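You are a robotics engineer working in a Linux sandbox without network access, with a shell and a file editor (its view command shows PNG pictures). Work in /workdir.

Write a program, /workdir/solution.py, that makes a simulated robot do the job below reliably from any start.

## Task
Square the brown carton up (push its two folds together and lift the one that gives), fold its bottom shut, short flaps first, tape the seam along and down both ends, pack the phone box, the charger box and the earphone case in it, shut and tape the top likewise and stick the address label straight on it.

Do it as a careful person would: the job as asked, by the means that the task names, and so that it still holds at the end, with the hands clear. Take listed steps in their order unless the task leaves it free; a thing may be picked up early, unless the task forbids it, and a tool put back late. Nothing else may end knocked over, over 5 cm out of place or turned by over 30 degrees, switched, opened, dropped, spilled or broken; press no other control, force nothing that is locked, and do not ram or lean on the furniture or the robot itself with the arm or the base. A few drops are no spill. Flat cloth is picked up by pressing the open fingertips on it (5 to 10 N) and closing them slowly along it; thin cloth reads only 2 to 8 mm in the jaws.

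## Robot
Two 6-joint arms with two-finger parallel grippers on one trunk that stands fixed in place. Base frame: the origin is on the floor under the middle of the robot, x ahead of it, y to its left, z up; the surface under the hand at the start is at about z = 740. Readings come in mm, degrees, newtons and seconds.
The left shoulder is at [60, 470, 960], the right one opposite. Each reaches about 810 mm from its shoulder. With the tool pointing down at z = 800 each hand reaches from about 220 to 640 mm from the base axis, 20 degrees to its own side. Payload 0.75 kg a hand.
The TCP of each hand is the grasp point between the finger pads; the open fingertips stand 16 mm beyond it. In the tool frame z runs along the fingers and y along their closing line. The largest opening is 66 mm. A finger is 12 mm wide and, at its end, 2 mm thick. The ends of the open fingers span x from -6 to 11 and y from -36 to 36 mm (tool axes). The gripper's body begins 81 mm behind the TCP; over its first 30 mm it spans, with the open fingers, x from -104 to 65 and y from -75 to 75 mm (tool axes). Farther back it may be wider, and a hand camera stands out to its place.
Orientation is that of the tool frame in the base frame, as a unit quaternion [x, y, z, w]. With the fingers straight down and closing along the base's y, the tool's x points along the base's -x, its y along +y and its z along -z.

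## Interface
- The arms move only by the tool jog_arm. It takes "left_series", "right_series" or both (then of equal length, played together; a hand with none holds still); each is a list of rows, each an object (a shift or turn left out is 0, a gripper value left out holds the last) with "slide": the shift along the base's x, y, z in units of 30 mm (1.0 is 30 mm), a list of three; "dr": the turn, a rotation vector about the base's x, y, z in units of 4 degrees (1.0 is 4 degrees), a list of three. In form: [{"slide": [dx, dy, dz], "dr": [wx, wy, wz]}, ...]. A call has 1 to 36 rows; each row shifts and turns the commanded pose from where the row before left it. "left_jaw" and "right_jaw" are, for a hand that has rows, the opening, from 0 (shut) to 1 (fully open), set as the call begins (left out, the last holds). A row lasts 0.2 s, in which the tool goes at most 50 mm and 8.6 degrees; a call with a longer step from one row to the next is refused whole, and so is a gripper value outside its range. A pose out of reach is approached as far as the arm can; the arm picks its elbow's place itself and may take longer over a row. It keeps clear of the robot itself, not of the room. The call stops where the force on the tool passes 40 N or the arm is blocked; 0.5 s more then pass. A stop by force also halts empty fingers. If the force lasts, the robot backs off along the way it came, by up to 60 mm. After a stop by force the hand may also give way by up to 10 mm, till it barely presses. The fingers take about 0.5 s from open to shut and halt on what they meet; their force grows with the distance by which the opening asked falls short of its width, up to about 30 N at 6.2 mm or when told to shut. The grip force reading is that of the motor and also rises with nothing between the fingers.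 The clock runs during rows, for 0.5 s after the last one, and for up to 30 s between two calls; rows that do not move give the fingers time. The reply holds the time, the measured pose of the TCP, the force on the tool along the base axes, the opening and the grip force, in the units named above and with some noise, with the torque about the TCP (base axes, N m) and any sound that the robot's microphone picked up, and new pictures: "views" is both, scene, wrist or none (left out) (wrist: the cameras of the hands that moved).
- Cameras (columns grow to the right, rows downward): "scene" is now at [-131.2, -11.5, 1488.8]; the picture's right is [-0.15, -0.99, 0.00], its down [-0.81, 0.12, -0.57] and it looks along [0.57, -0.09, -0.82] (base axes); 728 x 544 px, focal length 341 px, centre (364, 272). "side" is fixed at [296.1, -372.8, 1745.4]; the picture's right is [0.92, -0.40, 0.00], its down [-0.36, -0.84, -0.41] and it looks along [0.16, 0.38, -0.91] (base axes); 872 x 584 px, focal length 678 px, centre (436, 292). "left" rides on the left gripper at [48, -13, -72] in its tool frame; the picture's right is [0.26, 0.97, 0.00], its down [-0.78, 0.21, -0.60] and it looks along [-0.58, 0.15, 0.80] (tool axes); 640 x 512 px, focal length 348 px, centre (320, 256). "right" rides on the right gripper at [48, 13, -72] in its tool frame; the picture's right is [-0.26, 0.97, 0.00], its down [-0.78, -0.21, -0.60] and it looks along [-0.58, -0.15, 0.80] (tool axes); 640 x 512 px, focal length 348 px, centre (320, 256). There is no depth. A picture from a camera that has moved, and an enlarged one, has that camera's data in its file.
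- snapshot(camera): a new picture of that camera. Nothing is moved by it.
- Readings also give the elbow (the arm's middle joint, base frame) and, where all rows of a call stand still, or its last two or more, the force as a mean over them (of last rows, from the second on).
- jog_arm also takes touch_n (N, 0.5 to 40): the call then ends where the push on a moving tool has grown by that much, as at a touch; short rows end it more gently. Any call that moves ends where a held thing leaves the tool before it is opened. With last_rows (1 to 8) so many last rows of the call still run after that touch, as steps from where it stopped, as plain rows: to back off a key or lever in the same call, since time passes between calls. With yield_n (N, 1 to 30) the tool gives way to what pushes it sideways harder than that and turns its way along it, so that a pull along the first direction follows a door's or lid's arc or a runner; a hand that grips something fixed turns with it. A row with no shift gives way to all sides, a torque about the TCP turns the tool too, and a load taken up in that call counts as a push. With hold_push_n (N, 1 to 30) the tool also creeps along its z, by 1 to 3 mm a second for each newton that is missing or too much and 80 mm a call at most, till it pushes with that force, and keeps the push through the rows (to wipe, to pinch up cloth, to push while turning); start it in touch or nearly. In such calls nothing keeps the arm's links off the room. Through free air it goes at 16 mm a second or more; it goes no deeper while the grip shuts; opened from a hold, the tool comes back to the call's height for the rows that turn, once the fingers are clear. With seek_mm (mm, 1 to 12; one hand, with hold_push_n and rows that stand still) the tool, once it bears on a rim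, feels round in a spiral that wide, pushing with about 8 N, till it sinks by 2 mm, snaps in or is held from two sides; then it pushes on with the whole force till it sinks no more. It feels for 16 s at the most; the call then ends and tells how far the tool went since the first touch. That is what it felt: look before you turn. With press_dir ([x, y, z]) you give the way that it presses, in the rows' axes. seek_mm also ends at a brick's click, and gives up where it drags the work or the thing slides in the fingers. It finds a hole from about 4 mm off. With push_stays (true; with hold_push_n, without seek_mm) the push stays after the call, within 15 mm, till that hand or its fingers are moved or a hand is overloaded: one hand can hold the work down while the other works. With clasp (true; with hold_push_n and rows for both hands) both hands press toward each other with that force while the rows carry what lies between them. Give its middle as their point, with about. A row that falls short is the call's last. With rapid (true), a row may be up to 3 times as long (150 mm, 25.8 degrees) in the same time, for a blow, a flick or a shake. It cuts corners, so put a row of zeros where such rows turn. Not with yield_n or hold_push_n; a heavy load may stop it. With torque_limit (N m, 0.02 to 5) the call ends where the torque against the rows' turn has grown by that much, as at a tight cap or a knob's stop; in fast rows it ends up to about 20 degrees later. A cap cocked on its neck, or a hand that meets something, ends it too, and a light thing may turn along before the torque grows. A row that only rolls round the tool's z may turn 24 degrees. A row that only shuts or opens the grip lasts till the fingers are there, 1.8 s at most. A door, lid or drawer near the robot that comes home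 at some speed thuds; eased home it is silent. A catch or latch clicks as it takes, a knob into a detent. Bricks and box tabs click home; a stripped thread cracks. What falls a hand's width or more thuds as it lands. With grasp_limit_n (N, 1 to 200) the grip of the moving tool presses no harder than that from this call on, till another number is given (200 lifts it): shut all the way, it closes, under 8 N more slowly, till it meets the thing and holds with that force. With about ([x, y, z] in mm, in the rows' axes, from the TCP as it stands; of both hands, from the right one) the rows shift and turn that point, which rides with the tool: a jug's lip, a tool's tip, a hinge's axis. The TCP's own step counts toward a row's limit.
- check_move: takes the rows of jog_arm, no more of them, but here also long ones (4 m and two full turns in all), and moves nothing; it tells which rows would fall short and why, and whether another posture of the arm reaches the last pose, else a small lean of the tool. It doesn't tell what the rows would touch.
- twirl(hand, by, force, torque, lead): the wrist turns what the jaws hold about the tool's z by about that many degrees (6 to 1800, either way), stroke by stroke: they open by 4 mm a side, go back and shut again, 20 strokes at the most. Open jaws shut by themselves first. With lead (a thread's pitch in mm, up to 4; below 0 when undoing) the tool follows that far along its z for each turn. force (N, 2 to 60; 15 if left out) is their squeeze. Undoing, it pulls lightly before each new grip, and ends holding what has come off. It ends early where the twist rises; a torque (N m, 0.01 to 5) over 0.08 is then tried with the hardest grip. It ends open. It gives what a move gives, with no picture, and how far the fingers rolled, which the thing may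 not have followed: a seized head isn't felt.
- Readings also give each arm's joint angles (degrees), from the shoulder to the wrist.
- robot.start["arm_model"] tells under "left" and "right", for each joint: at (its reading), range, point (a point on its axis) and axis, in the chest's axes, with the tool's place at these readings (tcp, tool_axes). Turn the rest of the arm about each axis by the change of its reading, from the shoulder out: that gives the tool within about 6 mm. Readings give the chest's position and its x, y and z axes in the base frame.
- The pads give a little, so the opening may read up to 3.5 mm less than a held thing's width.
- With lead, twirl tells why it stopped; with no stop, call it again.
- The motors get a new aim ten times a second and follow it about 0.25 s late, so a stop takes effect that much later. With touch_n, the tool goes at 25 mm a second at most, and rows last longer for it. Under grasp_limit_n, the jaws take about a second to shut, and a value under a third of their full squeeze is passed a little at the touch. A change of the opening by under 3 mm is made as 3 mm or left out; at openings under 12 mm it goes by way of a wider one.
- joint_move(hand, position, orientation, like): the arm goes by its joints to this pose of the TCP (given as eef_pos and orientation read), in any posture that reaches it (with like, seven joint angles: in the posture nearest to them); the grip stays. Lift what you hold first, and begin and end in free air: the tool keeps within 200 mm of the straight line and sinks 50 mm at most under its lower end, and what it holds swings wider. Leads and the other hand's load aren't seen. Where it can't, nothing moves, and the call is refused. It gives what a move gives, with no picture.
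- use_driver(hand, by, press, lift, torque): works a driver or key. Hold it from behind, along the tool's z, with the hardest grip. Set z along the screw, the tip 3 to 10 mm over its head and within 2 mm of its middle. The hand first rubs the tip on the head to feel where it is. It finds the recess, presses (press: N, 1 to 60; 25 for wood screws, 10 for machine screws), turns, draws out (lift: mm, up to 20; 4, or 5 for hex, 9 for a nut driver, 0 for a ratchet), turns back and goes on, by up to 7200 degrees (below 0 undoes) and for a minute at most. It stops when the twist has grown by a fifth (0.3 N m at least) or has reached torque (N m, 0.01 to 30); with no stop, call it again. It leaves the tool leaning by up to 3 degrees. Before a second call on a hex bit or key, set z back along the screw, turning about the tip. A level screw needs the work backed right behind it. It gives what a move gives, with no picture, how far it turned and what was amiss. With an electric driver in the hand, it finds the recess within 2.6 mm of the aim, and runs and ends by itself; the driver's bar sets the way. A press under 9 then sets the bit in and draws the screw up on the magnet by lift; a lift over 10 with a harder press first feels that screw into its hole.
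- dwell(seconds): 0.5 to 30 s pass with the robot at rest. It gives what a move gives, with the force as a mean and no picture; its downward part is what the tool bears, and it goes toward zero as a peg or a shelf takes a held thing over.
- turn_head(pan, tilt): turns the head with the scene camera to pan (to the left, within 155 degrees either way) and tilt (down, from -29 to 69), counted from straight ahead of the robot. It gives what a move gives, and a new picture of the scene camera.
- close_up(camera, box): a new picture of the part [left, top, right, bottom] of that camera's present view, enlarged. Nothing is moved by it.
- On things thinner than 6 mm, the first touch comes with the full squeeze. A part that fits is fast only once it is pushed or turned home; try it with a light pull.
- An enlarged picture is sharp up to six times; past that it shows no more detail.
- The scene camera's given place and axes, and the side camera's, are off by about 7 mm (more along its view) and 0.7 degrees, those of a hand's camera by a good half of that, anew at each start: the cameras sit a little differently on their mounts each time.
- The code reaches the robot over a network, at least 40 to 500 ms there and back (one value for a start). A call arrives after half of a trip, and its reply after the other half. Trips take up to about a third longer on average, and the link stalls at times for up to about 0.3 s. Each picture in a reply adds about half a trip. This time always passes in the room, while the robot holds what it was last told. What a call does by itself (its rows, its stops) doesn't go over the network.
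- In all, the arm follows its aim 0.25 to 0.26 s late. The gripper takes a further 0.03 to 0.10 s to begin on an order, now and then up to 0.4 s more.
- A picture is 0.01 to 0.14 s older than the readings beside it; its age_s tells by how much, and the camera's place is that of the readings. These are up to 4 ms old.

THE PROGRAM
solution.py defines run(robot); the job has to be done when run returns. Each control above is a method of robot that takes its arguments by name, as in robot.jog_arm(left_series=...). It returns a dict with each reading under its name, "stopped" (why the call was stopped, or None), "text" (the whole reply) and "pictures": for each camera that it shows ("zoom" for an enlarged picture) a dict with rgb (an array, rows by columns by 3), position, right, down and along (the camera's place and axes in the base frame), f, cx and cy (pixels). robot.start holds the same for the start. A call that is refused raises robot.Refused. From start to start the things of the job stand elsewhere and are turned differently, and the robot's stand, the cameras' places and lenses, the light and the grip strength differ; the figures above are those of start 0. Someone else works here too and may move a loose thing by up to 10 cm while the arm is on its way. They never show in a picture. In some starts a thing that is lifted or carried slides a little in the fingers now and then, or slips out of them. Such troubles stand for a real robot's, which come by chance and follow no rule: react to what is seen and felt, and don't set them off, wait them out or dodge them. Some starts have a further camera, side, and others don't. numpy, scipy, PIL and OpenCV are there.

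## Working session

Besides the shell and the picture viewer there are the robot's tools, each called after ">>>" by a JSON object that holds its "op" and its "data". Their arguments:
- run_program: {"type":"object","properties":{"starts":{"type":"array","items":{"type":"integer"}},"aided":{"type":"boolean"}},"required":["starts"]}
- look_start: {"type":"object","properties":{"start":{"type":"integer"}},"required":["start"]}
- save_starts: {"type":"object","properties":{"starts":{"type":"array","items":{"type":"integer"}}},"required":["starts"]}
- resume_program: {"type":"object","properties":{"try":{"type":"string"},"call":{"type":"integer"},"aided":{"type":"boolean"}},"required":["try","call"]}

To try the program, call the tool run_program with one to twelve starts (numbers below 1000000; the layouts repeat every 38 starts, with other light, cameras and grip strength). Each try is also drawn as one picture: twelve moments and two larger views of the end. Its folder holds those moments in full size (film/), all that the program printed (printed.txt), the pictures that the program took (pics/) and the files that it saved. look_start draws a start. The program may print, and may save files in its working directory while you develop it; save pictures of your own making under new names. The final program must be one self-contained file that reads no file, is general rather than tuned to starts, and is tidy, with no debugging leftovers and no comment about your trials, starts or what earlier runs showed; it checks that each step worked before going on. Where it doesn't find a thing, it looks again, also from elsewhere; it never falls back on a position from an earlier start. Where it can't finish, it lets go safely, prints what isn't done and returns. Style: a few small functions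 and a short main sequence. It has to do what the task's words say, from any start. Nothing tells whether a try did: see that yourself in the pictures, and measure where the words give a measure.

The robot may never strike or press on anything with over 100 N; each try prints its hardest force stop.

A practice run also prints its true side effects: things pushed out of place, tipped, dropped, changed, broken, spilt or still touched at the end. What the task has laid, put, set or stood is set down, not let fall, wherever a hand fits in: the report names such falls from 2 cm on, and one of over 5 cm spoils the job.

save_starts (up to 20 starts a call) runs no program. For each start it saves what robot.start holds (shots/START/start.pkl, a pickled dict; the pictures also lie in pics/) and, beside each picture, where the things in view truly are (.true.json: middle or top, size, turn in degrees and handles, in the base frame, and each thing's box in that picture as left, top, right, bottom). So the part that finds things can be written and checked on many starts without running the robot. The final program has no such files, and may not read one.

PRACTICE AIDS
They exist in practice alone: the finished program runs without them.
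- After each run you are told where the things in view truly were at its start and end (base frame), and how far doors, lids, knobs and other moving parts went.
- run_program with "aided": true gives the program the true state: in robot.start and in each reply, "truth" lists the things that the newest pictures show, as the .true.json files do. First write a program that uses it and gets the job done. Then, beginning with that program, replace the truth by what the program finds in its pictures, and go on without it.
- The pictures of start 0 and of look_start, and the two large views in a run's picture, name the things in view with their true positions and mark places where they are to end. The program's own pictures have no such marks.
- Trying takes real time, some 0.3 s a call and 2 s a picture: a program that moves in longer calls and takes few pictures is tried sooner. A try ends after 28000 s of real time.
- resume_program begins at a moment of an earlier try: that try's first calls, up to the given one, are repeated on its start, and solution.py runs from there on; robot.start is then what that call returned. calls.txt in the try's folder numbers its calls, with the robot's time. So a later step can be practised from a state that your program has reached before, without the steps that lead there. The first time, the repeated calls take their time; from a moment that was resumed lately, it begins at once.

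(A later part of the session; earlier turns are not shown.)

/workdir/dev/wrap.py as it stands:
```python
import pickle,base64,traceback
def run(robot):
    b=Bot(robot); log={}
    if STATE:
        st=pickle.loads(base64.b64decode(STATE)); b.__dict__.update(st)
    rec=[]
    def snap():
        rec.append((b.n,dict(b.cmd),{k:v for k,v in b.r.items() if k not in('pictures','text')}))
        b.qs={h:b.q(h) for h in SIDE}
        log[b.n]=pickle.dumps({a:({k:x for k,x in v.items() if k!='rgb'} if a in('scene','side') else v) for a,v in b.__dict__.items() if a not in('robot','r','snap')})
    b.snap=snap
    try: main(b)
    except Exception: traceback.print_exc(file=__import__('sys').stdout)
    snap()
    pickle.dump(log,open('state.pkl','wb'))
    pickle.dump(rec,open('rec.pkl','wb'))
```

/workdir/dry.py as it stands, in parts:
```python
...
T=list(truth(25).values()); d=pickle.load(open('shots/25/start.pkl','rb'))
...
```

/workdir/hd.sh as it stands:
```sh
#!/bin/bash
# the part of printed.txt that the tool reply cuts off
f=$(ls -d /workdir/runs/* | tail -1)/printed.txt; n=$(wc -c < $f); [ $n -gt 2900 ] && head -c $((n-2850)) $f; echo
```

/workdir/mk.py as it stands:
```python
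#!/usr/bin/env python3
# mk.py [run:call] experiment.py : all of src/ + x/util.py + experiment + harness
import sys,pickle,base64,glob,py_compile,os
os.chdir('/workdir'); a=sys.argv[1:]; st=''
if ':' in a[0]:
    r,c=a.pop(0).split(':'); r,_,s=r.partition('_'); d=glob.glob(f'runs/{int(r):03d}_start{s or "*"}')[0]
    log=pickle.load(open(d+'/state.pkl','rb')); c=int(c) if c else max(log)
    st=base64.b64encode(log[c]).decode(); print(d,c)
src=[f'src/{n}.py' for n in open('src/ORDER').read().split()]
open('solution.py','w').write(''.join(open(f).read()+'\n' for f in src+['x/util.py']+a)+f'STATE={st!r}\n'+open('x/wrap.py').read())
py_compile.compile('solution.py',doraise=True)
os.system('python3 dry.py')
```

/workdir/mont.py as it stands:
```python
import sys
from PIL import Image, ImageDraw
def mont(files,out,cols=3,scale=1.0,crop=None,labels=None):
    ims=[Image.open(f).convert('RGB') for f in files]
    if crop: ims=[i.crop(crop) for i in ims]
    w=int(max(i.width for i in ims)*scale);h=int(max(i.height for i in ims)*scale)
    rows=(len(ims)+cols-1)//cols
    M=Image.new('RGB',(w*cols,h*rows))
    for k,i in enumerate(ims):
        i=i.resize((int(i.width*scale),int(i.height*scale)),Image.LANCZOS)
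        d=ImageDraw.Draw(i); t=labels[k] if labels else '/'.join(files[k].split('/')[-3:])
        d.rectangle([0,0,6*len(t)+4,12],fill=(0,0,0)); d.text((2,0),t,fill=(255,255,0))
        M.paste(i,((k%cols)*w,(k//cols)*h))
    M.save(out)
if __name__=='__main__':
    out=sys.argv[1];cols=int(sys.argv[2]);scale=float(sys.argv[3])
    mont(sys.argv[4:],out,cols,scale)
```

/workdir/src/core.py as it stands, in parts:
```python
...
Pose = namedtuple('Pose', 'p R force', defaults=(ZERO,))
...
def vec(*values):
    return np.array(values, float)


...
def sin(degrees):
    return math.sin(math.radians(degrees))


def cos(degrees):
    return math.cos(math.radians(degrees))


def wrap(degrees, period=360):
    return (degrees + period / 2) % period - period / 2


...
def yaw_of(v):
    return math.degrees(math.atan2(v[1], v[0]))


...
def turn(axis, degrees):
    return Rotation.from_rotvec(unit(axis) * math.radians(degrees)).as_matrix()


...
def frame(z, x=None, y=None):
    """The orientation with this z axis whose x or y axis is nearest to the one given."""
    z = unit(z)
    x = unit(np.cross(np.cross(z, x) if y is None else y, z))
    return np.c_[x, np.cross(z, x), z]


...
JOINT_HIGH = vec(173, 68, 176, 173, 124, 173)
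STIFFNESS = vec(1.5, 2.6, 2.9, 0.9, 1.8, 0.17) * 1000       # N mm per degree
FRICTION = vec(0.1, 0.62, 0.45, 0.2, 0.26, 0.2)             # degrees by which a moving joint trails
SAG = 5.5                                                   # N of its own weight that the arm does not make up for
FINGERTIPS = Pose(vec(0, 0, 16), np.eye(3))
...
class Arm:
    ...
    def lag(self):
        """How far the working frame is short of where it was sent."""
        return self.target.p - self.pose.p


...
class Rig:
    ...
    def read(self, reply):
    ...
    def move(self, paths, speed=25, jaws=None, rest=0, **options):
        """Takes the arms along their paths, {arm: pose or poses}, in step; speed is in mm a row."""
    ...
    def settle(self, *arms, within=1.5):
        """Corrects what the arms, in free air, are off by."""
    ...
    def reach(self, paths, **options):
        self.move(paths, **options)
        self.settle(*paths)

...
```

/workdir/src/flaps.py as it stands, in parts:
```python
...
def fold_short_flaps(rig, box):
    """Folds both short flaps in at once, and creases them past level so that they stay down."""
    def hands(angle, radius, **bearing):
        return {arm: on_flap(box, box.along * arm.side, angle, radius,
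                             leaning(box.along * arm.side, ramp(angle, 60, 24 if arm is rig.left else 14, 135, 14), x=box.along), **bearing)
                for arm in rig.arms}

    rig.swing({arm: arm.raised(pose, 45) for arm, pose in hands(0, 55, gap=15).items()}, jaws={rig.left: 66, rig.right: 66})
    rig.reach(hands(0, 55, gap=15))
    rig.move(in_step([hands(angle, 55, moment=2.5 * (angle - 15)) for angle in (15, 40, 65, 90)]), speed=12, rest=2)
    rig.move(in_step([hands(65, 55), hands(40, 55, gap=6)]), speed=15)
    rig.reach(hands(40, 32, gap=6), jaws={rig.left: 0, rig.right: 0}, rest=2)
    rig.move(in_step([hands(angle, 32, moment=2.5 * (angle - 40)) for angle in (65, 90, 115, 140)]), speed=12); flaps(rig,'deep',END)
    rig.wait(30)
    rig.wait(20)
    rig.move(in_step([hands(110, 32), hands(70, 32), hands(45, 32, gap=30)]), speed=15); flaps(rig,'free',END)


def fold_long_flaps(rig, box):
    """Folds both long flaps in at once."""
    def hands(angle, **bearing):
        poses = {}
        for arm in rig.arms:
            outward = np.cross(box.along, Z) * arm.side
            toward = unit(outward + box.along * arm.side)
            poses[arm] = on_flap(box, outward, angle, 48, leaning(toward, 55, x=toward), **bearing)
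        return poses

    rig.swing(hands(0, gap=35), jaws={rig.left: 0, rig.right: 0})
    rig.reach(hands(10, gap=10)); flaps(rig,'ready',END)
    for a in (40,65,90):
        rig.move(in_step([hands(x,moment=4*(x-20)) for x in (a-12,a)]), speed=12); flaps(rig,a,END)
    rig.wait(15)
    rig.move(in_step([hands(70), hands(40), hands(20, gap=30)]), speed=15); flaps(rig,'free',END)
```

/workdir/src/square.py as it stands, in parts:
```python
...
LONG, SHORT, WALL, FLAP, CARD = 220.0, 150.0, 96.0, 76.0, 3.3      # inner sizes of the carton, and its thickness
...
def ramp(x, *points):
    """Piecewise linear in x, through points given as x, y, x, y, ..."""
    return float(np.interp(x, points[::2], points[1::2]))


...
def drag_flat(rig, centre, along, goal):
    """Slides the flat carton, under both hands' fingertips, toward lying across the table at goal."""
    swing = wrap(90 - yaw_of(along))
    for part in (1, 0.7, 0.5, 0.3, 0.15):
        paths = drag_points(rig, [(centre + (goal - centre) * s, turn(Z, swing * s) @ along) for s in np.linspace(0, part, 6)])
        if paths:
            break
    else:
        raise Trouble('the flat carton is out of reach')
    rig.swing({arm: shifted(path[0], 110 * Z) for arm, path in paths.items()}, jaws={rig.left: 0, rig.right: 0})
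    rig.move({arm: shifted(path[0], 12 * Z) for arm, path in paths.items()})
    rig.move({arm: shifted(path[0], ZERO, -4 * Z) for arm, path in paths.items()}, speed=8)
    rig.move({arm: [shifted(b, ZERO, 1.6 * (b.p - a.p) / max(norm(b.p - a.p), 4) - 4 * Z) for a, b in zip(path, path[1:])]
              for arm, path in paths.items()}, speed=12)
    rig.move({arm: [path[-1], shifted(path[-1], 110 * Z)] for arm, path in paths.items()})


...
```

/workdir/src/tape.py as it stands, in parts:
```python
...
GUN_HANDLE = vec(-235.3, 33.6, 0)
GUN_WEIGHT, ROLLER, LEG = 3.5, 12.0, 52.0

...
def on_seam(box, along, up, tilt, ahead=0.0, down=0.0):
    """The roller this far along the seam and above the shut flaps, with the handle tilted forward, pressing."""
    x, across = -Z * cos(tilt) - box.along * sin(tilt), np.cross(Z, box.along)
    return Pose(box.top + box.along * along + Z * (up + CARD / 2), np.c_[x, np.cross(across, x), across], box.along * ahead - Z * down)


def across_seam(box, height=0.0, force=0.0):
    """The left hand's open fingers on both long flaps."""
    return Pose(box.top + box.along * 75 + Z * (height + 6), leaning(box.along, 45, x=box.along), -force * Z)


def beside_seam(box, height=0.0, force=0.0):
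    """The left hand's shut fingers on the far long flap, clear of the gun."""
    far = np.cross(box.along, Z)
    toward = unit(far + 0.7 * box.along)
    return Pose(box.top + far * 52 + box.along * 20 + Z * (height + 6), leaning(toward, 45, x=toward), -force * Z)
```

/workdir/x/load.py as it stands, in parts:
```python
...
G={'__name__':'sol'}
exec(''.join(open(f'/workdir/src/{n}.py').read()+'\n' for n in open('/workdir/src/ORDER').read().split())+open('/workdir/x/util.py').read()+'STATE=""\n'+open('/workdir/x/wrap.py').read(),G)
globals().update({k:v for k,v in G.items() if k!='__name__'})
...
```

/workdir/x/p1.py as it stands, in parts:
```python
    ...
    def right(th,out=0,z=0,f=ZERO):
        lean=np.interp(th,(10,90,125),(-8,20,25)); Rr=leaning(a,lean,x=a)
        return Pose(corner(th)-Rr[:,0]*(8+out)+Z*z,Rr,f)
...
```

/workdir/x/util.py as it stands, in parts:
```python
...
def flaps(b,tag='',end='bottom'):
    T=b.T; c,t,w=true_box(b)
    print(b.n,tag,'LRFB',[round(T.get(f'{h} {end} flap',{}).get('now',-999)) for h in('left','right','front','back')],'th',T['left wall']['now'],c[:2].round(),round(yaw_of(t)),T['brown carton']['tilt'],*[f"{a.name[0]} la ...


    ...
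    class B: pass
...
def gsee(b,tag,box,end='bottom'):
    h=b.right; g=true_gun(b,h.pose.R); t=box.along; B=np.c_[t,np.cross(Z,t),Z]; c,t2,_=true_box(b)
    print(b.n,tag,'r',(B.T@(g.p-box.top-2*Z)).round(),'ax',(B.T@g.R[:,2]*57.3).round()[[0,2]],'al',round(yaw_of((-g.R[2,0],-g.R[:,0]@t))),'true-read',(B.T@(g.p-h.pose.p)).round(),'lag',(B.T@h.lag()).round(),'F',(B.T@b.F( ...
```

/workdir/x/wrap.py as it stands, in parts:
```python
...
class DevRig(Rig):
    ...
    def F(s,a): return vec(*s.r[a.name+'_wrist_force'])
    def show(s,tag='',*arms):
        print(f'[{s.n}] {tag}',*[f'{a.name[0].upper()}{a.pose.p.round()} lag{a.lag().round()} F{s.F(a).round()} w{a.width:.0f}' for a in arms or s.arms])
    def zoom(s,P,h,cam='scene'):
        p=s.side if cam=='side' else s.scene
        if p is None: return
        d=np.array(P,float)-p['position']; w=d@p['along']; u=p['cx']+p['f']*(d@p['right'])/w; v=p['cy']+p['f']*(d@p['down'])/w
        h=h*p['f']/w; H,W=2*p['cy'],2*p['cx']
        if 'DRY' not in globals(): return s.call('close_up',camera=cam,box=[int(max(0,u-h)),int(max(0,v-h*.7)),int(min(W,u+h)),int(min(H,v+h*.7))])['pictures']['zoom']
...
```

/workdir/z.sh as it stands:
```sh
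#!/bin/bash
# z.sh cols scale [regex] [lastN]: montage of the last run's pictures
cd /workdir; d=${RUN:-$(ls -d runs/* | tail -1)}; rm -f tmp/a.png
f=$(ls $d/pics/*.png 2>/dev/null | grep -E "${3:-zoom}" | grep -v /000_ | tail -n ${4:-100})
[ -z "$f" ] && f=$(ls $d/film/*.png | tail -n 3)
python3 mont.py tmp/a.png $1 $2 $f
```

```bash
cd /workdir
sed -i 's/STIFFNESS = vec(1.5, 2.6, 2.9,/STIFFNESS = vec(1.5, 3.8, 3.4,/; s/^SAG = 5.5 /SAG = 7.6 /' src/core.py
sed -i 's/GUN_WEIGHT, ROLLER, LEG = 3.5/GUN_WEIGHT, ROLLER, LEG = 5.0/' src/tape.py
sed -i 's/ZERO, -4 \* Z)/ZERO, -5 * Z)/; s/4) - 4 \* Z)/4) - 5 * Z)/' src/square.py
sed -i 's/moment=2.5 \*/moment=3.2 */g; s/moment=4\*(x-20)/moment=5*(x-20)/' src/flaps.py
cat ortho.py; cat > tmp/pl.py <<'E'
import pickle,numpy as np,cv2
rows=[]
for s in range(0,38):
    d=pickle.load(open(f'/workdir/shots/{s}/start.pkl','rb')); p=d['pictures']['scene']
    xs,ys=np.meshgrid(np.arange(900,400,-4.),np.arange(100,-800,-4.),indexing='ij'); P=np.stack([xs,ys,np.full_like(xs,740)],-1)-p['position']
    w=P@p['along']; u=p['cx']+p['f']*(P@p['right'])/w; v=p['cy']+p['f']*(P@p['down'])/w
    im=cv2.remap(p['rgb'],u.astype('f4'),v.astype('f4'),1)[...,::-1].copy(); im=np.clip(im*(110/im.mean()),0,255).astype('u1')
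    for x in (600,700): cv2.line(im,(0,(900-x)//4),(225,(900-x)//4),(0,255,0))
    cv2.circle(im,((100+375)//4,(900-640)//4),3,(0,0,255),-1); cv2.putText(im,str(s),(2,12),0,.45,(0,255,255)); rows.append(im)
rows+=[rows[0]*0]*2
cv2.imwrite('/workdir/tmp/a.png',np.vstack([np.hstack(rows[i:i+8]) for i in range(0,40,8)]))
E
python3 tmp/pl.py
```

```text
exec(open('/workdir/dev/lib.py').read())
import pickle
from PIL import Image
def ortho(p,z=740,x0=150,x1=850,y0=-750,y1=350,s=2.):
    xs=np.arange(x1,x0,-s); ys=np.arange(y1,y0,-s); P=np.stack(np.broadcast_arrays(xs[:,None],ys[None],z),-1)
    uv=proj(p,P).astype(np.float32); return cv2.remap(p['rgb'],uv[...,0],uv[...,1],cv2.INTER_LINEAR)
if __name__=='__main__':
    import sys
    ims=[]
    for s in map(int,sys.argv[1:]):
        d=pickle.load(open(f'shots/{s}/start.pkl','rb')); im=ortho(d['pictures'].get('side') or d['pictures']['scene'],s=2.5)
        im=np.clip(255*(im/255.)**0.7,0,255).astype(np.uint8)
        for x in range(200,850,100): cv2.line(im,(0,int((850-x)/2.5)),(999,int((850-x)/2.5)),(0,255,255) if x==400 else (0,120,120),1)
        for y in range(-700,350,100): cv2.line(im,(int((350-y)/2.5),0),(int((350-y)/2.5),999),(0,255,255) if y==0 else (0,120,120),1)
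        cv2.putText(im,str(s),(4,18),0,0.6,(255,255,0),2); ims.append(im)
    Image.fromarray(np.vstack([np.hstack(ims[i:i+4]) for i in range(0,len(ims),4)])).save('tmp/a.png')
```

View /workdir/tmp/a.png

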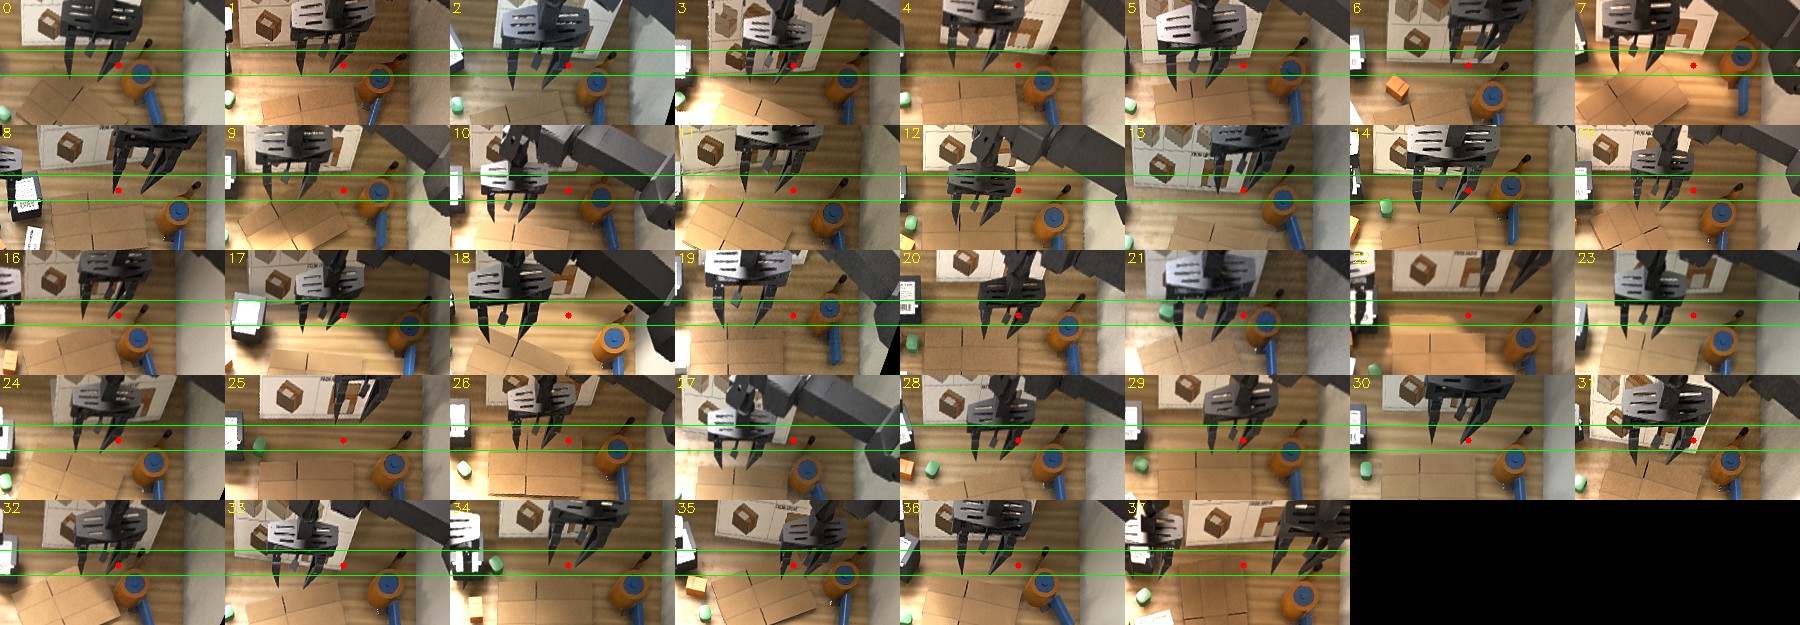

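```bash
cd /workdir; python3 -c "
import pickle,numpy as np
p=pickle.load(open('shots/0/start.pkl','rb'))['pictures']['side']
def ray(u,v): return np.array(p['along'])+np.array(p['right'])*(u-p['cx'])/p['f']+np.array(p['down'])*(v-p['cy'])/p['f']
o=np.array(p['position'])
def g(u,v): r=ray(u,v); return o+r*(740-o[2])/r[2]
a,b=g(583,257),g(728,490); e=b-a; r=ray(718,127); t=o+r*((a-o)@e)/(r@e); print(a,b,t)
"
cat > x/t2.py <<'E'
END='bottom'
def main(b):
    L,R=b.arms; box=b.dev['box']; E=LONG/2+CARD+ROLLER; R.load=GUN_WEIGHT
    def go(*pts,speed=10):
        b.move({R:[on_seam(box,*a) for a in pts]},speed=speed); gsee(b,pts[-1],box)
    b.move({L:across_seam(box,0,15)}); b.show('L',L)
    b.reach({R:on_seam(box,-E-15,-LEG,-48)}); gsee(b,'ready',box)
    go((-E,-LEG,-48),(-E,-LEG,-48,6))
    go((-E,-25,-48,6))
    go((-E,-8,-45,6))
    go((-E,5,-40,3))
    go((-E+3,22,-35,2))
    go((-E+14,22,-20,0))
    go((-E+20,ROLLER,-12,0,5))
    go((-50,ROLLER,5,1,6))
    go((5,ROLLER,15,1,6))
    b.move({L:[across_seam(box,0),across_seam(box,40)]})
    b.move({L:beside_seam(box,40)},jaws={L:0})
    b.move({L:[beside_seam(box,0,3),beside_seam(box,0,14)]},speed=12); b.show('L',L)
    go((60,ROLLER,25,1,6))
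    go((E-20,ROLLER,40,1,6))
    go((E-8,ROLLER,45,1,2),(E+2,0,58),(E+2,-10,65))
    go((E,-14,65,-6))
    go((E,-35,65,-6))
    go((E,-LEG,62,-6))
    for al in (50,44,38,32): go((E,-LEG,al,-6))
    b.zoom(box.top+box.along*100,200)
E
./mk.py 84:151 x/t2.py
```

```text
[728.15463891   8.50227848 740.        ] [ 739.02342264 -407.02614518  740.        ] [ 879.98510793   12.47363745 1000.05706806]
dry left: [ 46.  21.  62. -41.  24. -76.] .. [70. 40. 93. 45. 59. 55.] right: [ -4.  -9.  65. -81.  26. -60.] .. [ 98.  43. 106.  78.  83.  63.]
runs/084_start25 151
```

>>> {"op": "resume_program", "data": {"try": "084_start25", "call": 151, "aided": true}}

```text
start 25: the program ran to its end; ended at 426 s after 27 calls; force stops 0; side effects: post carton front bottom is still touched; post gun is still touched; picture: runs/087_start25/film.png
truly, at the start (base frame, mm): brown carton middle [430.0, -145.0, 742.0], turned -90.0 degrees; phone box middle [320.0, 80.0, 757.0], turned -88.0 degrees; brown carton inside top [388.0, -145.0, 818.0], turned -90.0 degrees; charger box middle [396.0, 152.0, 757.0], turned 4.0 degrees; earphone case middle [604.0, -40.0, 752.0], turned -114.0 degrees; address label middle [585.0, 80.0, 815.0], turned -90.0 degrees; brown carton back wall middle [430.0, -295.0, 751.0], turned to 178.0 degrees (shut 90.0, open 0.0); brown carton back top flap middle [516.0, -295.0, 751.0], turned to 0.0 degrees (shut 90.0, open 0.0); brown carton back bottom flap middle [344.0, -295.0, 751.0], turned to 0.0 degrees (shut 90.0, open 0.0); brown carton front top flap middle [516.0, -145.0, 742.0], turned to 0.0 degrees (shut 90.0, open 0.0); brown carton left wall middle [430.0, -110.0, 748.0], turned to 2.0 degrees (shut 90.0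, open 0.0); brown carton left top flap middle [512.0, -110.0, 748.0], turned to 0.0 degrees (shut 90.0, open 0.0); brown carton front bottom flap middle [344.0, -145.0, 742.0], turned to 0.0 degrees (shut 90.0, open 0.0); brown carton left bottom flap middle [348.0, -110.0, 748.0], turned to 0.0 degrees (shut 90.0, open 0.0); blue tape gun middle [464.0, -543.0, 769.0], turned 5.0 degrees; yellow test lead middle [325.0, 336.0, 743.0]
truly, at the end (base frame, mm): brown carton middle [427.0, -62.0, 864.0], turned 134.0 degrees; phone box middle [314.0, 147.0, 757.0], turned -88.0 degrees; brown carton inside top [371.0, -115.0, 906.0], turned 134.0 degrees; charger box middle [396.0, 152.0, 757.0], turned 4.0 degrees; earphone case middle [604.0, -40.0, 752.0], turned -114.0 degrees; address label middle [585.0, 80.0, 815.0], turned -90.0 degrees; brown carton front bottom flap middle [399.0, -89.0, 912.0], turned to 90.4 degrees (shut 90.0, open 0.0); blue tape gun middle [294.0, -14.0, 1054.0], turned -45.0 degrees; brown carton right bottom flap middle [317.0, -61.0, 905.0], turned to 95.2 degrees (shut 90.0, open 0.0); brown carton back bottom flap middle [340.0, -138.0, 912.0], turned to 90.4 degrees (shut 90.0, open 0.0); brown carton left bottom flap middle [422.0, -165.0, 907.0], turned to 91.6 degrees (shut 90.0, open 0.0); brown carton right wall middle [292.0, -33.0, 864.0], turned to 87.6 degrees (shut 90.0, open 0.0); brown carton back wall middle [312.0, -164.0, 864.0], turned to 92.4 degrees (shut 90.0, open 0.0); brown carton left wall middle [447.0, -194.0, 864.0], turned to 87.6 degrees (shut 90.0, open 0.0); brown carton right top flap middle [292.0, -33.0, 781.0], turned to -0.0 degrees (shut 90.0, open 0.0); brown carton back top flap middle [313.0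, -163.0, 778.0], turned to 2.6 degrees (shut 90.0, open 0.0)
truly, parts that move: brown carton back wall turns from 90 (shut) to 0 (open) degrees: 178 at the start, 92.3 to 178 on the way, 92.4 at the end; brown carton back top flap turns from 90 (shut) to 0 (open) degrees: 0 at the start, 0 to 2.8 on the way, 2.6 at the end; brown carton back bottom flap turns from 90 (shut) to 0 (open) degrees: 0 at the start, 0 to 90.5 on the way, 90.4 at the end; brown carton front top flap turns from 90 (shut) to 0 (open) degrees: 0 at the start, 0 to 0 on the way, 0 at the end; brown carton left wall turns from 90 (shut) to 0 (open) degrees: 2 at the start, 2 to 87.7 on the way, 87.6 at the end; brown carton left top flap turns from 90 (shut) to 0 (open) degrees: 0 at the start, 0 to 0 on the way, 0 at the end; brown carton front bottom flap turns from 90 (shut) to 0 (open) degrees: 0 at the start, 0 to 90.4 on the way, 90.4 at the end; brown carton left bottom flap turns from 90 (shut) to 0 (open) degrees: 0 at the start, 0 to 91.7 on the way, 91.6 at the end
-40, 3) r [-112.   -5.   10.] ax [1. 1.] al -41 true-read [-3. -2. -4.] lag [-16.   3. -10.] F [ -9. -10.  -5.] box [-0.  3.] 0 [90, 90] 
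160 (-122.3, 22, -35, 2) r [-118.   -8.   24.] ax [2. 1.] al -35 true-read [-3. -2. -4.] lag [-7.  5. -6.] F [ -3.  -3. -10.] box [-0.  3.] 0 [90, 90] 
161 (-111.3, 22, -20, 0) r [-114.   -7.   24.] ax [ 3. -0.] al -19 true-read [-3. -2. -3.] lag [-0.  6. -5.] F [ -7. -10.  -3.] box [-0.  3.] 0 [90, 90] 
162 (-105.3, 12.0, -12, 0, 5) r [-122.    2.    3.] ax [-0.  0.] al -9 true-read [-3.  0. -3.] lag [14. -2.  6.] F [ -7. -10.  -2.] box [-0.  3.] 0 [90, 90] 
163 (-50, 12.0, 5, 1, 6) r [-48.   1.  11.] ax [ 1. -0.] al 5 true-read [-6.  3. -6.] lag [-7.  2. -5.] F [ 1. -9.  4.] box [-0.  3.] 0 [90, 90] rip
164 (5, 12.0, 15, 1, 6) r [ -5. -10.  11.] ax [ 3. -2.] al 16 true-read [-10.  -1.  -4.] lag [-0.  9. -4.] F [-3.  6. -2.] box [0. 2.] 0 [90, 90] rip
[167] L L[395. -59. 924.] lag[ 0.  0. -6.] F[ 3. -1. 31.] w0
168 (60, 12.0, 25, 1, 6) r [51. -9. 12.] ax [ 2. -2.] al 26 true-read [-12.  -1.  -2.] lag [-4.  8. -2.] F [-5.  6. -0.] box [-1.  4.] 0 [90, 90] rip rip
169 (105.3, 12.0, 40, 1, 6) r [98. -6. 13.] ax [ 2. -2.] al 41 true-read [-15.   0.   1.] lag [-8.  6.  0.] F [-7.  7. -3.] box [-1.  4.] 0 [90, 90] rip
170 (127.3, -10, 65) r [116.  -8.  10.] ax [-0. -3.] al 68 true-read [-12.   1.   4.] lag [ -1.   9. -16.] F [-9.  7. -2.] box [-1.  4.] 0 [90, 90] 
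171 (125.3, -14, 65, -6) r [86. -8. 11.] ax [ 2. -1.] al 71 true-read [-12.   2.   3.] lag [ 27.  10. -22.] F [ 8. -6. -3.] box [-1.  4.] 0 [90, 90] 
172 (125.3, -35, 65, -6) r [81. -8. 13.] ax [ 1. -0.] al 76 true-read [-14.   1.   9.] lag [ 30.   9. -40.] F [-1.  2.  4.] box [-1.  4.] 0 [90, 90] rip
173 (125.3, -52.0, 62, -6) r [ 75. -10.  13.] ax [0. 0.] al 77 true-read [-16.  -2.  15.] lag [ 34.   9. -50.] F [ 12. -10.  -0.] box [-1.  4.] 0 [90, 90] 
174 (125.3, -52.0, 50, -6) r [ 64. -11.  11.] ax [-0.  0.] al 66 true-read [-19.   0.  13.] lag [ 42.  12. -50.] F [10. -7.  4.] box [-1.  4.] 0 [90, 90] rip
175 (125.3, -52.0, 44, -6) r [ 58. -11.  12.] ax [-0.  0.] al 61 true-read [-22.   3.  13.] lag [ 45.  14. -51.] F [10. -8.  4.] box [-1.  4.] 0 [90, 90] 
176 (125.3, -52.0, 38, -6) r [ 54. -11.  10.] ax [-1. -0.] al 56 true-read [-24.   3.  12.] lag [ 48.  14. -50.] F [ 9. -7.  6.] box [-1.  4.] 0 [90, 90] 
177 (125.3, -52.0, 32, -6) r [ 45. -12.  11.] ax [-1.  0.] al 51 true-read [-28.   5.  13.] lag [ 52.  17. -51.] F [ 8. -5.  7.] box [-1.  4.] 0 [90, 90]
```

```bash
cd /workdir; ./hd.sh; ./z.sh 1 0.9
```

```text
[152] L L[318. -56. 919.] lag[ 2.  1. -1.] F[-2.  2. 25.] w66
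155 ready r [-139.   -1.  -50.] ax [1. 1.] al -49 true-read [ 0. -2.  2.] lag [-1. -0. -1.] F [-9. -9. -8.] box [0. 4.] 0 [90, 90] 
156 (-125.3, -52.0, -48, 6) r [-127.   -3.  -50.] ax [2. 1.] al -48 true-read [-3. -3. -1.] lag [-1.  0. -3.] F [-10.  -6.  -8.] 
```

View /workdir/tmp/a.png

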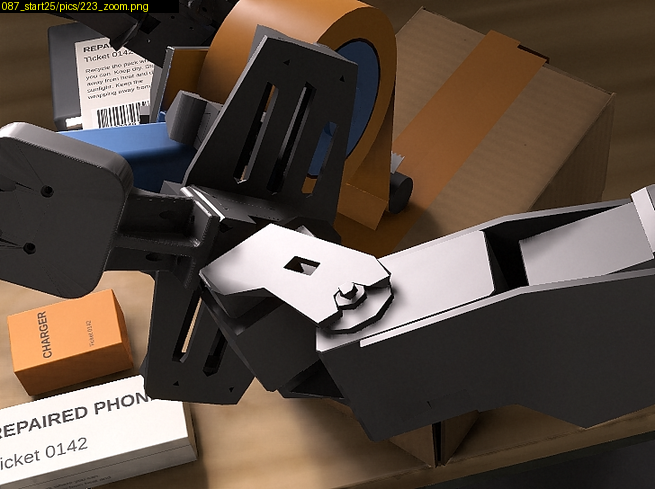

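```bash
cd /workdir; cat >> src/tape.py <<'E'


class Stroke:
    """The roller's run over a carton: up one end wall, along the seam and down the other."""

    def __init__(self, rig, box):
        self.rig, self.box = rig, box
        self.axes = np.c_[box.along, np.cross(Z, box.along), Z]
        self.origin = box.top + Z * CARD / 2
        self.steer = 0.0

    def pose(self, along, up, tilt, ahead=0.0, down=0.0):
        """The roller this far along the seam and above the shut flaps, the handle tilted forward, pressing."""
        R = self.axes @ turn(Z, self.steer) @ frame(Y, x=-Z * cos(tilt) - X * sin(tilt))
        return Pose(self.origin + self.axes @ vec(along, 0, up), R, self.axes @ vec(ahead, 0, -down))

    def place(self):
        """Where the roller is: along the seam, across it and above the flaps."""
        return (self.rig.right.pose.p - self.origin) @ self.axes

    def go(self, *stops):
        self.rig.move({self.rig.right: [self.pose(*stop) for stop in stops]}, speed=10); gsee(self.rig,np.round(stops[-1]),self.box,END)

    def roll(self, along):
        """Rolls on along the top; the roller runs where it points, so it is steered back to the seam."""
        self.steer = float(np.clip(-0.9 * self.place()[1], -8, 8))
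        self.go((along, ROLLER, ramp(along, -95, -12, -50, 5, 20, 15, 100, 42), 1, PRESS))

    def climb(self):
        """Lays the first leg and brings the roller over the edge onto the seam."""
        self.rig.reach({self.rig.right: self.pose(-END_WALL - 15, -LEG, -48)})
        self.go((-END_WALL, -LEG, -48), (-END_WALL, -LEG, -48, PRESS))
        self.origin = self.origin + self.box.along * (self.place()[0] + END_WALL)
        self.go((-END_WALL, -8, -45, PRESS))
        self.go((-END_WALL, 6, -42, 3), (-END_WALL + 4, 19, -35, 2), (-98, 19, -20, 1))
        self.go((-95, ROLLER, -12, 1, PRESS))
        for along in (-70, -45, -20, 5):
            self.roll(along)

    def finish(self):
        """Rolls on till the roller drops over the far edge, lays the second leg and cuts the tape."""
        for along in (30, 55, 80):
            self.roll(along)
        self.origin = self.origin + Z * (self.place()[2] - ROLLER)
        for along in range(95, 170, 6):
            self.roll(along)
            if self.place()[2] < ROLLER - 7:
                break
        wall, self.steer = self.place()[0] + 3, 0.0
        self.go((wall + 2, -5, 52, 1, 1), (wall + 2, -16, 62))
        self.go((wall, -16, 62, -PRESS))
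        wall = self.place()[0]
        self.go((wall, -40, 62, -PRESS, 1))
        self.go((wall, -LEG - 12, 60, -PRESS, 1))
        for tilt in range(48, 20, -4):
            self.go((wall, -LEG - 12, tilt, -PRESS))
E
sed -i 's/^GUN_WEIGHT, ROLLER, LEG = .*/GUN_WEIGHT, ROLLER, LEG, PRESS = 5.0, 12.0, 52.0, 6.0\nEND_WALL = LONG \/ 2 + CARD + ROLLER/' src/tape.py
cat > x/t2.py <<'E'
END='bottom'
def main(b):
    L,R=b.arms; box=b.dev['box']; R.load=GUN_WEIGHT
    b.move({L:across_seam(box,0,15)})
    s=Stroke(b,box); s.climb()
    b.move({L:[across_seam(box,0),across_seam(box,40)]})
    b.move({L:beside_seam(box,40)},jaws={L:0})
    b.move({L:[beside_seam(box,0,3),beside_seam(box,0,14)]},speed=12); b.show('L',L)
    s.finish()
    b.zoom(box.top+box.along*100,200)
E
python3 - <<'E'
import re
s=open('/workdir/x/util.py').read()
s=s.replace("""'true-read',(B.T@(g.p-h.pose.p)).round(),'lag',(B.T@h.lag()).round(),'F',(B.T@b.F(h)).round(),'box',(B.T@(c-box.top))[:2].round(),round(wrap(yaw_of(t2)-yaw_of(t))),[round(b.T[f'{k} {end} flap']['now']) for k in('front','back')],""","""'e',(B.T@(g.p-h.pose.p)).round(),'lag',(B.T@h.lag()).round(),'box',(B.T@(c-box.top))[:2].round(),""")
s=s.replace("    print(b.n,tag,'r',","    pr(b.n,tag,'r',")
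s+='''def pr(*a): print(' '.join(' '.join(str(int(v)) for v in x).join('[]') if isinstance(x,np.ndarray) else str(x) for x in a))
'''
open('/workdir/x/util.py','w').write(s)
E
./mk.py 84:151 x/t2.py
```

```text
dry left: [ 46.  21.  62. -41.  24. -76.] .. [70. 40. 93. 45. 59. 55.] right: [ -4.  -9.  50. -78.  26. -60.] .. [101.  50. 106.  78.  86.  68.]
runs/084_start25 151
```

>>> {"op": "resume_program", "data": {"try": "084_start25", "call": 151, "aided": true}}

```text
start 25: the program ran to its end; ended at 435 s after 36 calls; force stops 0; side effects: post carton front bottom is still touched; post gun is still touched; picture: runs/088_start25/film.png
truly, at the start (base frame, mm): brown carton middle [430.0, -145.0, 742.0], turned -90.0 degrees; phone box middle [320.0, 80.0, 757.0], turned -88.0 degrees; brown carton inside top [388.0, -145.0, 818.0], turned -90.0 degrees; charger box middle [396.0, 152.0, 757.0], turned 4.0 degrees; earphone case middle [604.0, -40.0, 752.0], turned -114.0 degrees; address label middle [585.0, 80.0, 815.0], turned -90.0 degrees; brown carton back wall middle [430.0, -295.0, 751.0], turned to 178.0 degrees (shut 90.0, open 0.0); brown carton back top flap middle [516.0, -295.0, 751.0], turned to 0.0 degrees (shut 90.0, open 0.0); brown carton back bottom flap middle [344.0, -295.0, 751.0], turned to 0.0 degrees (shut 90.0, open 0.0); brown carton front top flap middle [516.0, -145.0, 742.0], turned to 0.0 degrees (shut 90.0, open 0.0); brown carton left wall middle [430.0, -110.0, 748.0], turned to 2.0 degrees (shut 90.0, open 0.0); brown carton left top flap middle [512.0, -110.0, 748.0], turned to 0.0 degrees (shut 90.0, open 0.0); brown carton front bottom flap middle [344.0, -145.0, 742.0], turned to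 0.0 degrees (shut 90.0, open 0.0); brown carton left bottom flap middle [348.0, -110.0, 748.0], turned to 0.0 degrees (shut 90.0, open 0.0); blue tape gun middle [464.0, -543.0, 769.0], turned 5.0 degrees; yellow test lead middle [325.0, 336.0, 743.0]
truly, at the end (base frame, mm): brown carton middle [430.0, -62.0, 864.0], turned 134.0 degrees; phone box middle [314.0, 147.0, 757.0], turned -88.0 degrees; brown carton inside top [375.0, -116.0, 906.0], turned 134.0 degrees; charger box middle [396.0, 152.0, 757.0], turned 4.0 degrees; earphone case middle [604.0, -40.0, 752.0], turned -114.0 degrees; address label middle [585.0, 80.0, 815.0], turned -90.0 degrees; brown carton front bottom flap middle [402.0, -89.0, 912.0], turned to 90.4 degrees (shut 90.0, open 0.0); blue tape gun middle [270.0, -7.0, 1037.0], turned -51.0 degrees; brown carton right bottom flap middle [320.0, -62.0, 905.0], turned to 95.1 degrees (shut 90.0, open 0.0); brown carton back bottom flap middle [343.0, -139.0, 912.0], turned to 90.4 degrees (shut 90.0, open 0.0); brown carton right wall middle [294.0, -34.0, 864.0], turned to 87.7 degrees (shut 90.0, open 0.0); brown carton left bottom flap middle [425.0, -166.0, 907.0], turned to 91.5 degrees (shut 90.0, open 0.0); brown carton back wall middle [316.0, -166.0, 864.0], turned to 92.3 degrees (shut 90.0, open 0.0); brown carton left wall middle [451.0, -194.0, 864.0], turned to 87.7 degrees (shut 90.0, open 0.0); brown carton right top flap middle [294.0, -34.0, 781.0], turned to -0.0 degrees (shut 90.0, open 0.0); brown carton back top flap middle [316.0, -165.0, 778.0], turned to 1.2 degrees (shut 90.0, open 0.0)
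truly, parts that move: brown carton back wall turns from 90 (shut) to 0 (open) degrees: 178 at the start, 92.3 to 178 on the way, 92.3 at the end; brown carton back top flap turns from 90 (shut) to 0 (open) degrees: 0 at the start, 0 to 2.8 on the way, 1.2 at the end; brown carton back bottom flap turns from 90 (shut) to 0 (open) degrees: 0 at the start, 0 to 90.5 on the way, 90.4 at the end; brown carton front top flap turns from 90 (shut) to 0 (open) degrees: 0 at the start, 0 to 0 on the way, 0 at the end; brown carton left wall turns from 90 (shut) to 0 (open) degrees: 2 at the start, 2 to 87.7 on the way, 87.7 at the end; brown carton left top flap turns from 90 (shut) to 0 (open) degrees: 0 at the start, 0 to 0 on the way, 0 at the end; brown carton front bottom flap turns from 90 (shut) to 0 (open) degrees: 0 at the start, 0 to 90.4 on the way, 90.4 at the end; brown carton left bottom flap turns from 90 (shut) to 0 (open) degrees: 0 at the start, 0 to 91.6 on the way, 91.5 at the end
 [0 -1 -1] box [0 4] 
157 [-125 -8 -45 6] r [-121 -7 4] ax [3 1] al -47 e [-2 -3 -2] lag [-6 5 -14] box [0 4] rip rip
158 [-98 19 -20 1] r [-98 -10 22] ax [3 0] al -20 e [-4 -2 -4] lag [-4 7 -7] box [0 3] 
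159 [-95 12 -12 1 6] r [-98 -3 11] ax [2 0] al -11 e [-3 0 -4] lag [0 3 -3] box [0 3] 
160 [-70 12 -3 1 6] r [-72 -3 11] ax [-1 -1] al -2 e [-3 0 -4] lag [0 3 -4] box [0 3] rip
161 [-45 12 6 1 6] r [-48 -3 11] ax [0 -1] al 6 e [-7 0 -4] lag [-3 3 -4] box [0 3] rip
162 [-20 12 9 1 6] r [-30 -6 12] ax [1 -1] al 11 e [-10 0 -3] lag [1 6 -3] box [0 3] rip
163 [5 12 13 1 6] r [-7 -7 11] ax [-4 -1] al 14 e [-11 1 -4] lag [1 7 -3] box [0 3] rip
[166] L L[394. -59. 924.] lag[ 1. -0. -6.] F[ 4.  0. 31.] w0
167 [30 12 18 1 6] r [20 -7 12] ax [-5 -1] al 19 e [-12 0 -2] lag [-2 7 -2] box [-1 4] rip
168 [55 12 27 1 6] r [46 -8 11] ax [-4 -2] al 28 e [-13 -1 0] lag [-4 7 0] box [-1 4] rip
169 [80 12 35 1 6] r [74 -7 12] ax [-4 -2] al 36 e [-14 -2 2] lag [-8 5 2] box [-1 4] rip
170 [95 12 40 1 6] r [88 -7 12] ax [-3 -3] al 41 e [-14 -1 2] lag [-6 5 0] box [-1 4] rip
171 [101 12 42 1 6] r [93 -7 12] ax [-3 -3] al 42 e [-13 -2 2] lag [-5 5 0] box [-1 4] 
172 [107 12 42 1 6] r [99 -7 12] ax [-3 -3] al 42 e [-12 -1 2] lag [-4 6 1] box [-1 4] 
173 [113 12 42 1 6] r [104 -9 12] ax [-4 -3] al 43 e [-13 -2 3] lag [-4 7 1] box [-1 4] 
174 [119 12 42 1 6] r [112 -8 11] ax [-4 -3] al 42 e [-13 -1 2] lag [-5 7 0] box [-1 4] 
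175 [125 12 42 1 6] r [124 -3 3] ax [-3 -3] al 41 e [-14 -1 3] lag [-13 2 10] box [-1 4] 
176 [143 -16 62] r [131 -5 -3] ax [1 -3] al 64 e [-12 0 5] lag [0 5 -10] box [-1 4] 
177 [141 -16 62 -6] r [119 -5 5] ax [1 -2] al 67 e [-11 1 4] lag [12 6 -19] box [-1 4] 
178 [129 -40 62 -6 1] r [120 -5 5] ax [-1 -2] al 69 e [-10 2 4] lag [0 7 -43] box [-1 4] 
179 [129 -64 60 -6 1] r [119 -4 3] ax [-3 0] al 75 e [-16 5 17] lag [-6 9 -52] box [-2 4] 
180 [129 -64 48 -6] r [119 -4 4] ax [-4 -1] al 61 e [-20 8 14] lag [-9 13 -55] box [-2 4] 
181 [129 -64 44 -6] r [118 -3 4] ax [-3 0] al 56 e [-18 14 11] lag [-7 17 -59] box [-2 4] 
182 [129 -64 40 -6] r [118 -3 4] ax [-1 -1] al 50 e [-15 16 7] lag [-3 19 -63] box [-2 4] 
183 [129 -64 36 -6] r [119 -3 3] ax [-1 -1] al 44 e [-12 19 4] lag [-2 22 -65] box [-2 4] 
184 [129 -64 32 -6] r [123 7 -30] ax [4 1] al 35 e [-2 22 0] lag [4 15 -36] box [-3 3] snap
185 [129 -64 28 -6] r [124 8 -27] ax [2 2] al 31 e [-3 23 2] lag [2 15 -37] box [-3 3] 
186 [129 -64 24 -6] r [127 5 -26] ax [3 1] al 26 e [-1 21 1] lag [1 16 -39] box [-3 1]
```

```bash
cd /workdir; python3 - <<'E'
s=open('src/tape.py').read()
s=s.replace("self.steer = 0.0\n\n","self.aside = 0.0\n\n",1)
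s=s.replace("self.axes @ turn(Z, self.steer) @ frame","self.axes @ frame").replace("vec(along, 0, up), R","vec(along, self.aside, up), R")
s=s.replace("        self.steer = float(np.clip(-0.9 * self.place()[1], -8, 8))\n","        self.aside = float(np.clip(self.aside - 0.7 * self.place()[1], -18, 18))\n")
s=s.replace("""        wall, self.steer = self.place()[0] + 3, 0.0
        self.go((wall + 2, -5, 52, 1, 1), (wall + 2, -16, 62))
        self.go((wall, -16, 62, -PRESS))
        wall = self.place()[0]
""","""        wall, self.aside = self.place()[0] + 2, 0.0
        self.go((wall + 3, -5, 50, 1, 1), (wall + 3, -20, 58))
        self.rig.settle(self.rig.right, within=3); gsee(self.rig,'settled',self.box,END)
        self.go((wall, -22, 58, -3, 1))
        self.go((wall, -24, 58, -PRESS, 2))
        wall = self.place()[0]
""").replace("-40, 62, -PRESS, 1","-40, 58, -PRESS, 2").replace("12, 60, -PRESS, 1","12, 58, -PRESS, 2")
open('src/tape.py','w').write(s)
E
./mk.py 84:151 x/t2.py
```

```text
dry left: [ 46.  21.  62. -41.  24. -76.] .. [70. 40. 93. 45. 59. 55.] right: [ -4.  -9.  54. -77.  26. -60.] .. [100.  47. 106.  78.  84.  68.]
runs/084_start25 151
```

>>> {"op": "resume_program", "data": {"try": "084_start25", "call": 151, "aided": true}}

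```text
start 25: the program ran to its end; ended at 439 s after 39 calls; force stops 0; side effects: post carton front bottom is still touched; post gun is still touched; picture: runs/089_start25/film.png
truly, at the start (base frame, mm): brown carton middle [430.0, -145.0, 742.0], turned -90.0 degrees; phone box middle [320.0, 80.0, 757.0], turned -88.0 degrees; brown carton inside top [388.0, -145.0, 818.0], turned -90.0 degrees; charger box middle [396.0, 152.0, 757.0], turned 4.0 degrees; earphone case middle [604.0, -40.0, 752.0], turned -114.0 degrees; address label middle [585.0, 80.0, 815.0], turned -90.0 degrees; brown carton back wall middle [430.0, -295.0, 751.0], turned to 178.0 degrees (shut 90.0, open 0.0); brown carton back top flap middle [516.0, -295.0, 751.0], turned to 0.0 degrees (shut 90.0, open 0.0); brown carton back bottom flap middle [344.0, -295.0, 751.0], turned to 0.0 degrees (shut 90.0, open 0.0); brown carton front top flap middle [516.0, -145.0, 742.0], turned to 0.0 degrees (shut 90.0, open 0.0); brown carton left wall middle [430.0, -110.0, 748.0], turned to 2.0 degrees (shut 90.0, open 0.0); brown carton left top flap middle [512.0, -110.0, 748.0], turned to 0.0 degrees (shut 90.0, open 0.0); brown carton front bottom flap middle [344.0, -145.0, 742.0], turned to 0.0 degrees (shut 90.0, open 0.0); brown carton left bottom flap middle [348.0, -110.0, 748.0], turned to 0.0 degrees (shut 90.0, open 0.0); blue tape gun middle [464.0, -543.0, 769.0], turned 5.0 degrees; yellow test lead middle [325.0, 336.0, 743.0]
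truly, at the end (base frame, mm): brown carton middle [428.0, -63.0, 864.0], turned 134.0 degrees; phone box middle [314.0, 147.0, 757.0], turned -88.0 degrees; brown carton inside top [372.0, -116.0, 906.0], turned 134.0 degrees; charger box middle [396.0, 152.0, 757.0], turned 4.0 degrees; earphone case middle [604.0, -40.0, 752.0], turned -114.0 degrees; address label middle [585.0, 80.0, 815.0], turned -90.0 degrees; brown carton front bottom flap middle [400.0, -89.0, 912.0], turned to 90.4 degrees (shut 90.0, open 0.0); blue tape gun middle [267.0, -10.0, 1010.0], turned -47.0 degrees; brown carton right bottom flap middle [318.0, -61.0, 905.0], turned to 95.2 degrees (shut 90.0, open 0.0); brown carton back bottom flap middle [340.0, -138.0, 912.0], turned to 90.4 degrees (shut 90.0, open 0.0); brown carton right wall middle [293.0, -33.0, 864.0], turned to 87.7 degrees (shut 90.0, open 0.0); brown carton left bottom flap middle [422.0, -166.0, 907.0], turned to 91.5 degrees (shut 90.0, open 0.0); brown carton back wall middle [313.0, -165.0, 864.0], turned to 92.3 degrees (shut 90.0, open 0.0); brown carton left wall middle [448.0, -194.0, 864.0], turned to 87.7 degrees (shut 90.0, open 0.0); brown carton right top flap middle [293.0, -33.0, 782.0], turned to -0.0 degrees (shut 90.0, open 0.0); brown carton back top flap middle [314.0, -164.0, 778.0], turned to 2.3 degrees (shut 90.0, open 0.0)
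truly, parts that move: brown carton back wall turns from 90 (shut) to 0 (open) degrees: 178 at the start, 92.3 to 178 on the way, 92.3 at the end; brown carton back top flap turns from 90 (shut) to 0 (open) degrees: 0 at the start, 0 to 2.8 on the way, 2.3 at the end; brown carton back bottom flap turns from 90 (shut) to 0 (open) degrees: 0 at the start, 0 to 90.5 on the way, 90.4 at the end; brown carton front top flap turns from 90 (shut) to 0 (open) degrees: 0 at the start, 0 to 0 on the way, 0 at the end; brown carton left wall turns from 90 (shut) to 0 (open) degrees: 2 at the start, 2 to 87.7 on the way, 87.7 at the end; brown carton left top flap turns from 90 (shut) to 0 (open) degrees: 0 at the start, 0 to 0 on the way, 0 at the end; brown carton front bottom flap turns from 90 (shut) to 0 (open) degrees: 0 at the start, 0 to 90.4 on the way, 90.4 at the end; brown carton left bottom flap turns from 90 (shut) to 0 (open) degrees: 0 at the start, 0 to 91.6 on the way, 91.5 at the end
6] r [-128 -5 -7] ax [1 0] al -44 e [-3 -1 -4] lag [0 5 -5] box [0 4] rip
159 [-98 19 -20 1] r [-99 -5 22] ax [2 0] al -19 e [-5 -1 -4] lag [-4 4 -8] box [0 3] 
160 [-95 12 -12 1 6] r [-101 -1 11] ax [0 0] al -11 e [-4 0 -2] lag [3 1 -2] box [0 3] rip
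161 [-70 12 -3 1 6] r [-72 -1 11] ax [1 0] al -2 e [-4 1 -4] lag [-1 3 -4] box [0 3] rip
162 [-45 12 6 1 6] r [-50 2 12] ax [0 0] al 7 e [-9 4 -4] lag [-3 4 -4] box [0 3] rip
163 [-20 12 9 1 6] r [-34 -3 11] ax [3 -1] al 12 e [-13 1 -3] lag [2 7 -3] box [0 3] rip
164 [5 12 13 1 6] r [-6 0 11] ax [4 -1] al 14 e [-12 1 -3] lag [-1 6 -3] box [0 3] rip
[167] L L[395. -60. 924.] lag[ 0.  1. -6.] F[ 4. -2. 31.] w0
168 [30 12 18 1 6] r [19 1 12] ax [2 -1] al 20 e [-13 1 -1] lag [-2 7 -1] box [-2 3] rip rip
169 [55 12 27 1 6] r [50 2 11] ax [2 -1] al 27 e [-14 1 -1] lag [-8 6 0] box [-2 3] rip
170 [80 12 35 1 6] r [74 0 12] ax [2 -2] al 36 e [-14 1 2] lag [-7 7 2] box [-1 4] 
171 [95 12 40 1 6] r [90 0 12] ax [2 -3] al 41 e [-13 0 3] lag [-8 6 1] box [-1 4] rip
172 [101 12 42 1 6] r [92 -1 12] ax [2 -3] al 43 e [-14 -1 3] lag [-5 6 1] box [-2 3] 
173 [107 12 42 1 6] r [97 2 12] ax [2 -2] al 43 e [-14 2 3] lag [-3 6 1] box [-2 3] 
174 [113 12 42 1 6] r [106 2 11] ax [2 -2] al 42 e [-13 1 1] lag [-5 6 0] box [-2 3] 
175 [119 12 42 1 6] r [122 5 3] ax [3 -2] al 41 e [-12 1 2] lag [-15 3 10] box [-2 3] 
176 [139 -20 58] r [130 -6 -8] ax [1 -3] al 59 e [-12 1 4] lag [-3 6 -10] box [-2 3] 
178 settled r [127 -2 -16] ax [1 -2] al 60 e [-13 0 5] lag [0 2 -1] box [-2 3] 
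179 [136 -22 58 -3 1] r [123 1 -19] ax [2 -1] al 60 e [-11 2 4] lag [3 2 -1] box [-2 4] 
180 [136 -24 58 -6 2] r [123 0 -27] ax [2 -1] al 59 e [-8 1 1] lag [6 1 1] box [-2 4] rip
181 [131 -40 58 -6 2] r [123 3 -48] ax [2 -1] al 56 e [-4 2 -4] lag [4 -1 2] box [-2 4] rip
182 [131 -64 58 -6 2] r [123 3 -70] ax [2 -1] al 56 e [-4 2 -5] lag [4 0 0] box [-2 4] 
183 [131 -64 48 -6] r [124 2 -70] ax [3 -1] al 46 e [2 2 -8] lag [9 0 -4] box [-2 4] 
184 [131 -64 44 -6] r [123 2 -69] ax [4 -1] al 42 e [2 2 -7] lag [10 0 -4] box [-2 4] snap
185 [131 -64 40 -6] r [124 3 -63] ax [3 -1] al 39 e [2 3 -7] lag [10 0 -10] box [-2 4] 
186 [131 -64 36 -6] r [130 3 -62] ax [3 -1] al 34 e [5 4 -7] lag [6 1 -11] box [-2 4] 
187 [131 -64 32 -6] r [132 4 -59] ax [3 -1] al 30 e [4 4 -6] lag [4 0 -13] box [-2 4] 
188 [131 -64 28 -6] r [135 4 -57] ax [3 -1] al 26 e [4 4 -6] lag [0 0 -14] box [-2 4] 
189 [131 -64 24 -6] r [139 4 -54] ax [3 -1] al 22 e [5 5 -4] lag [-3 1 -16] box [-2 4]
```

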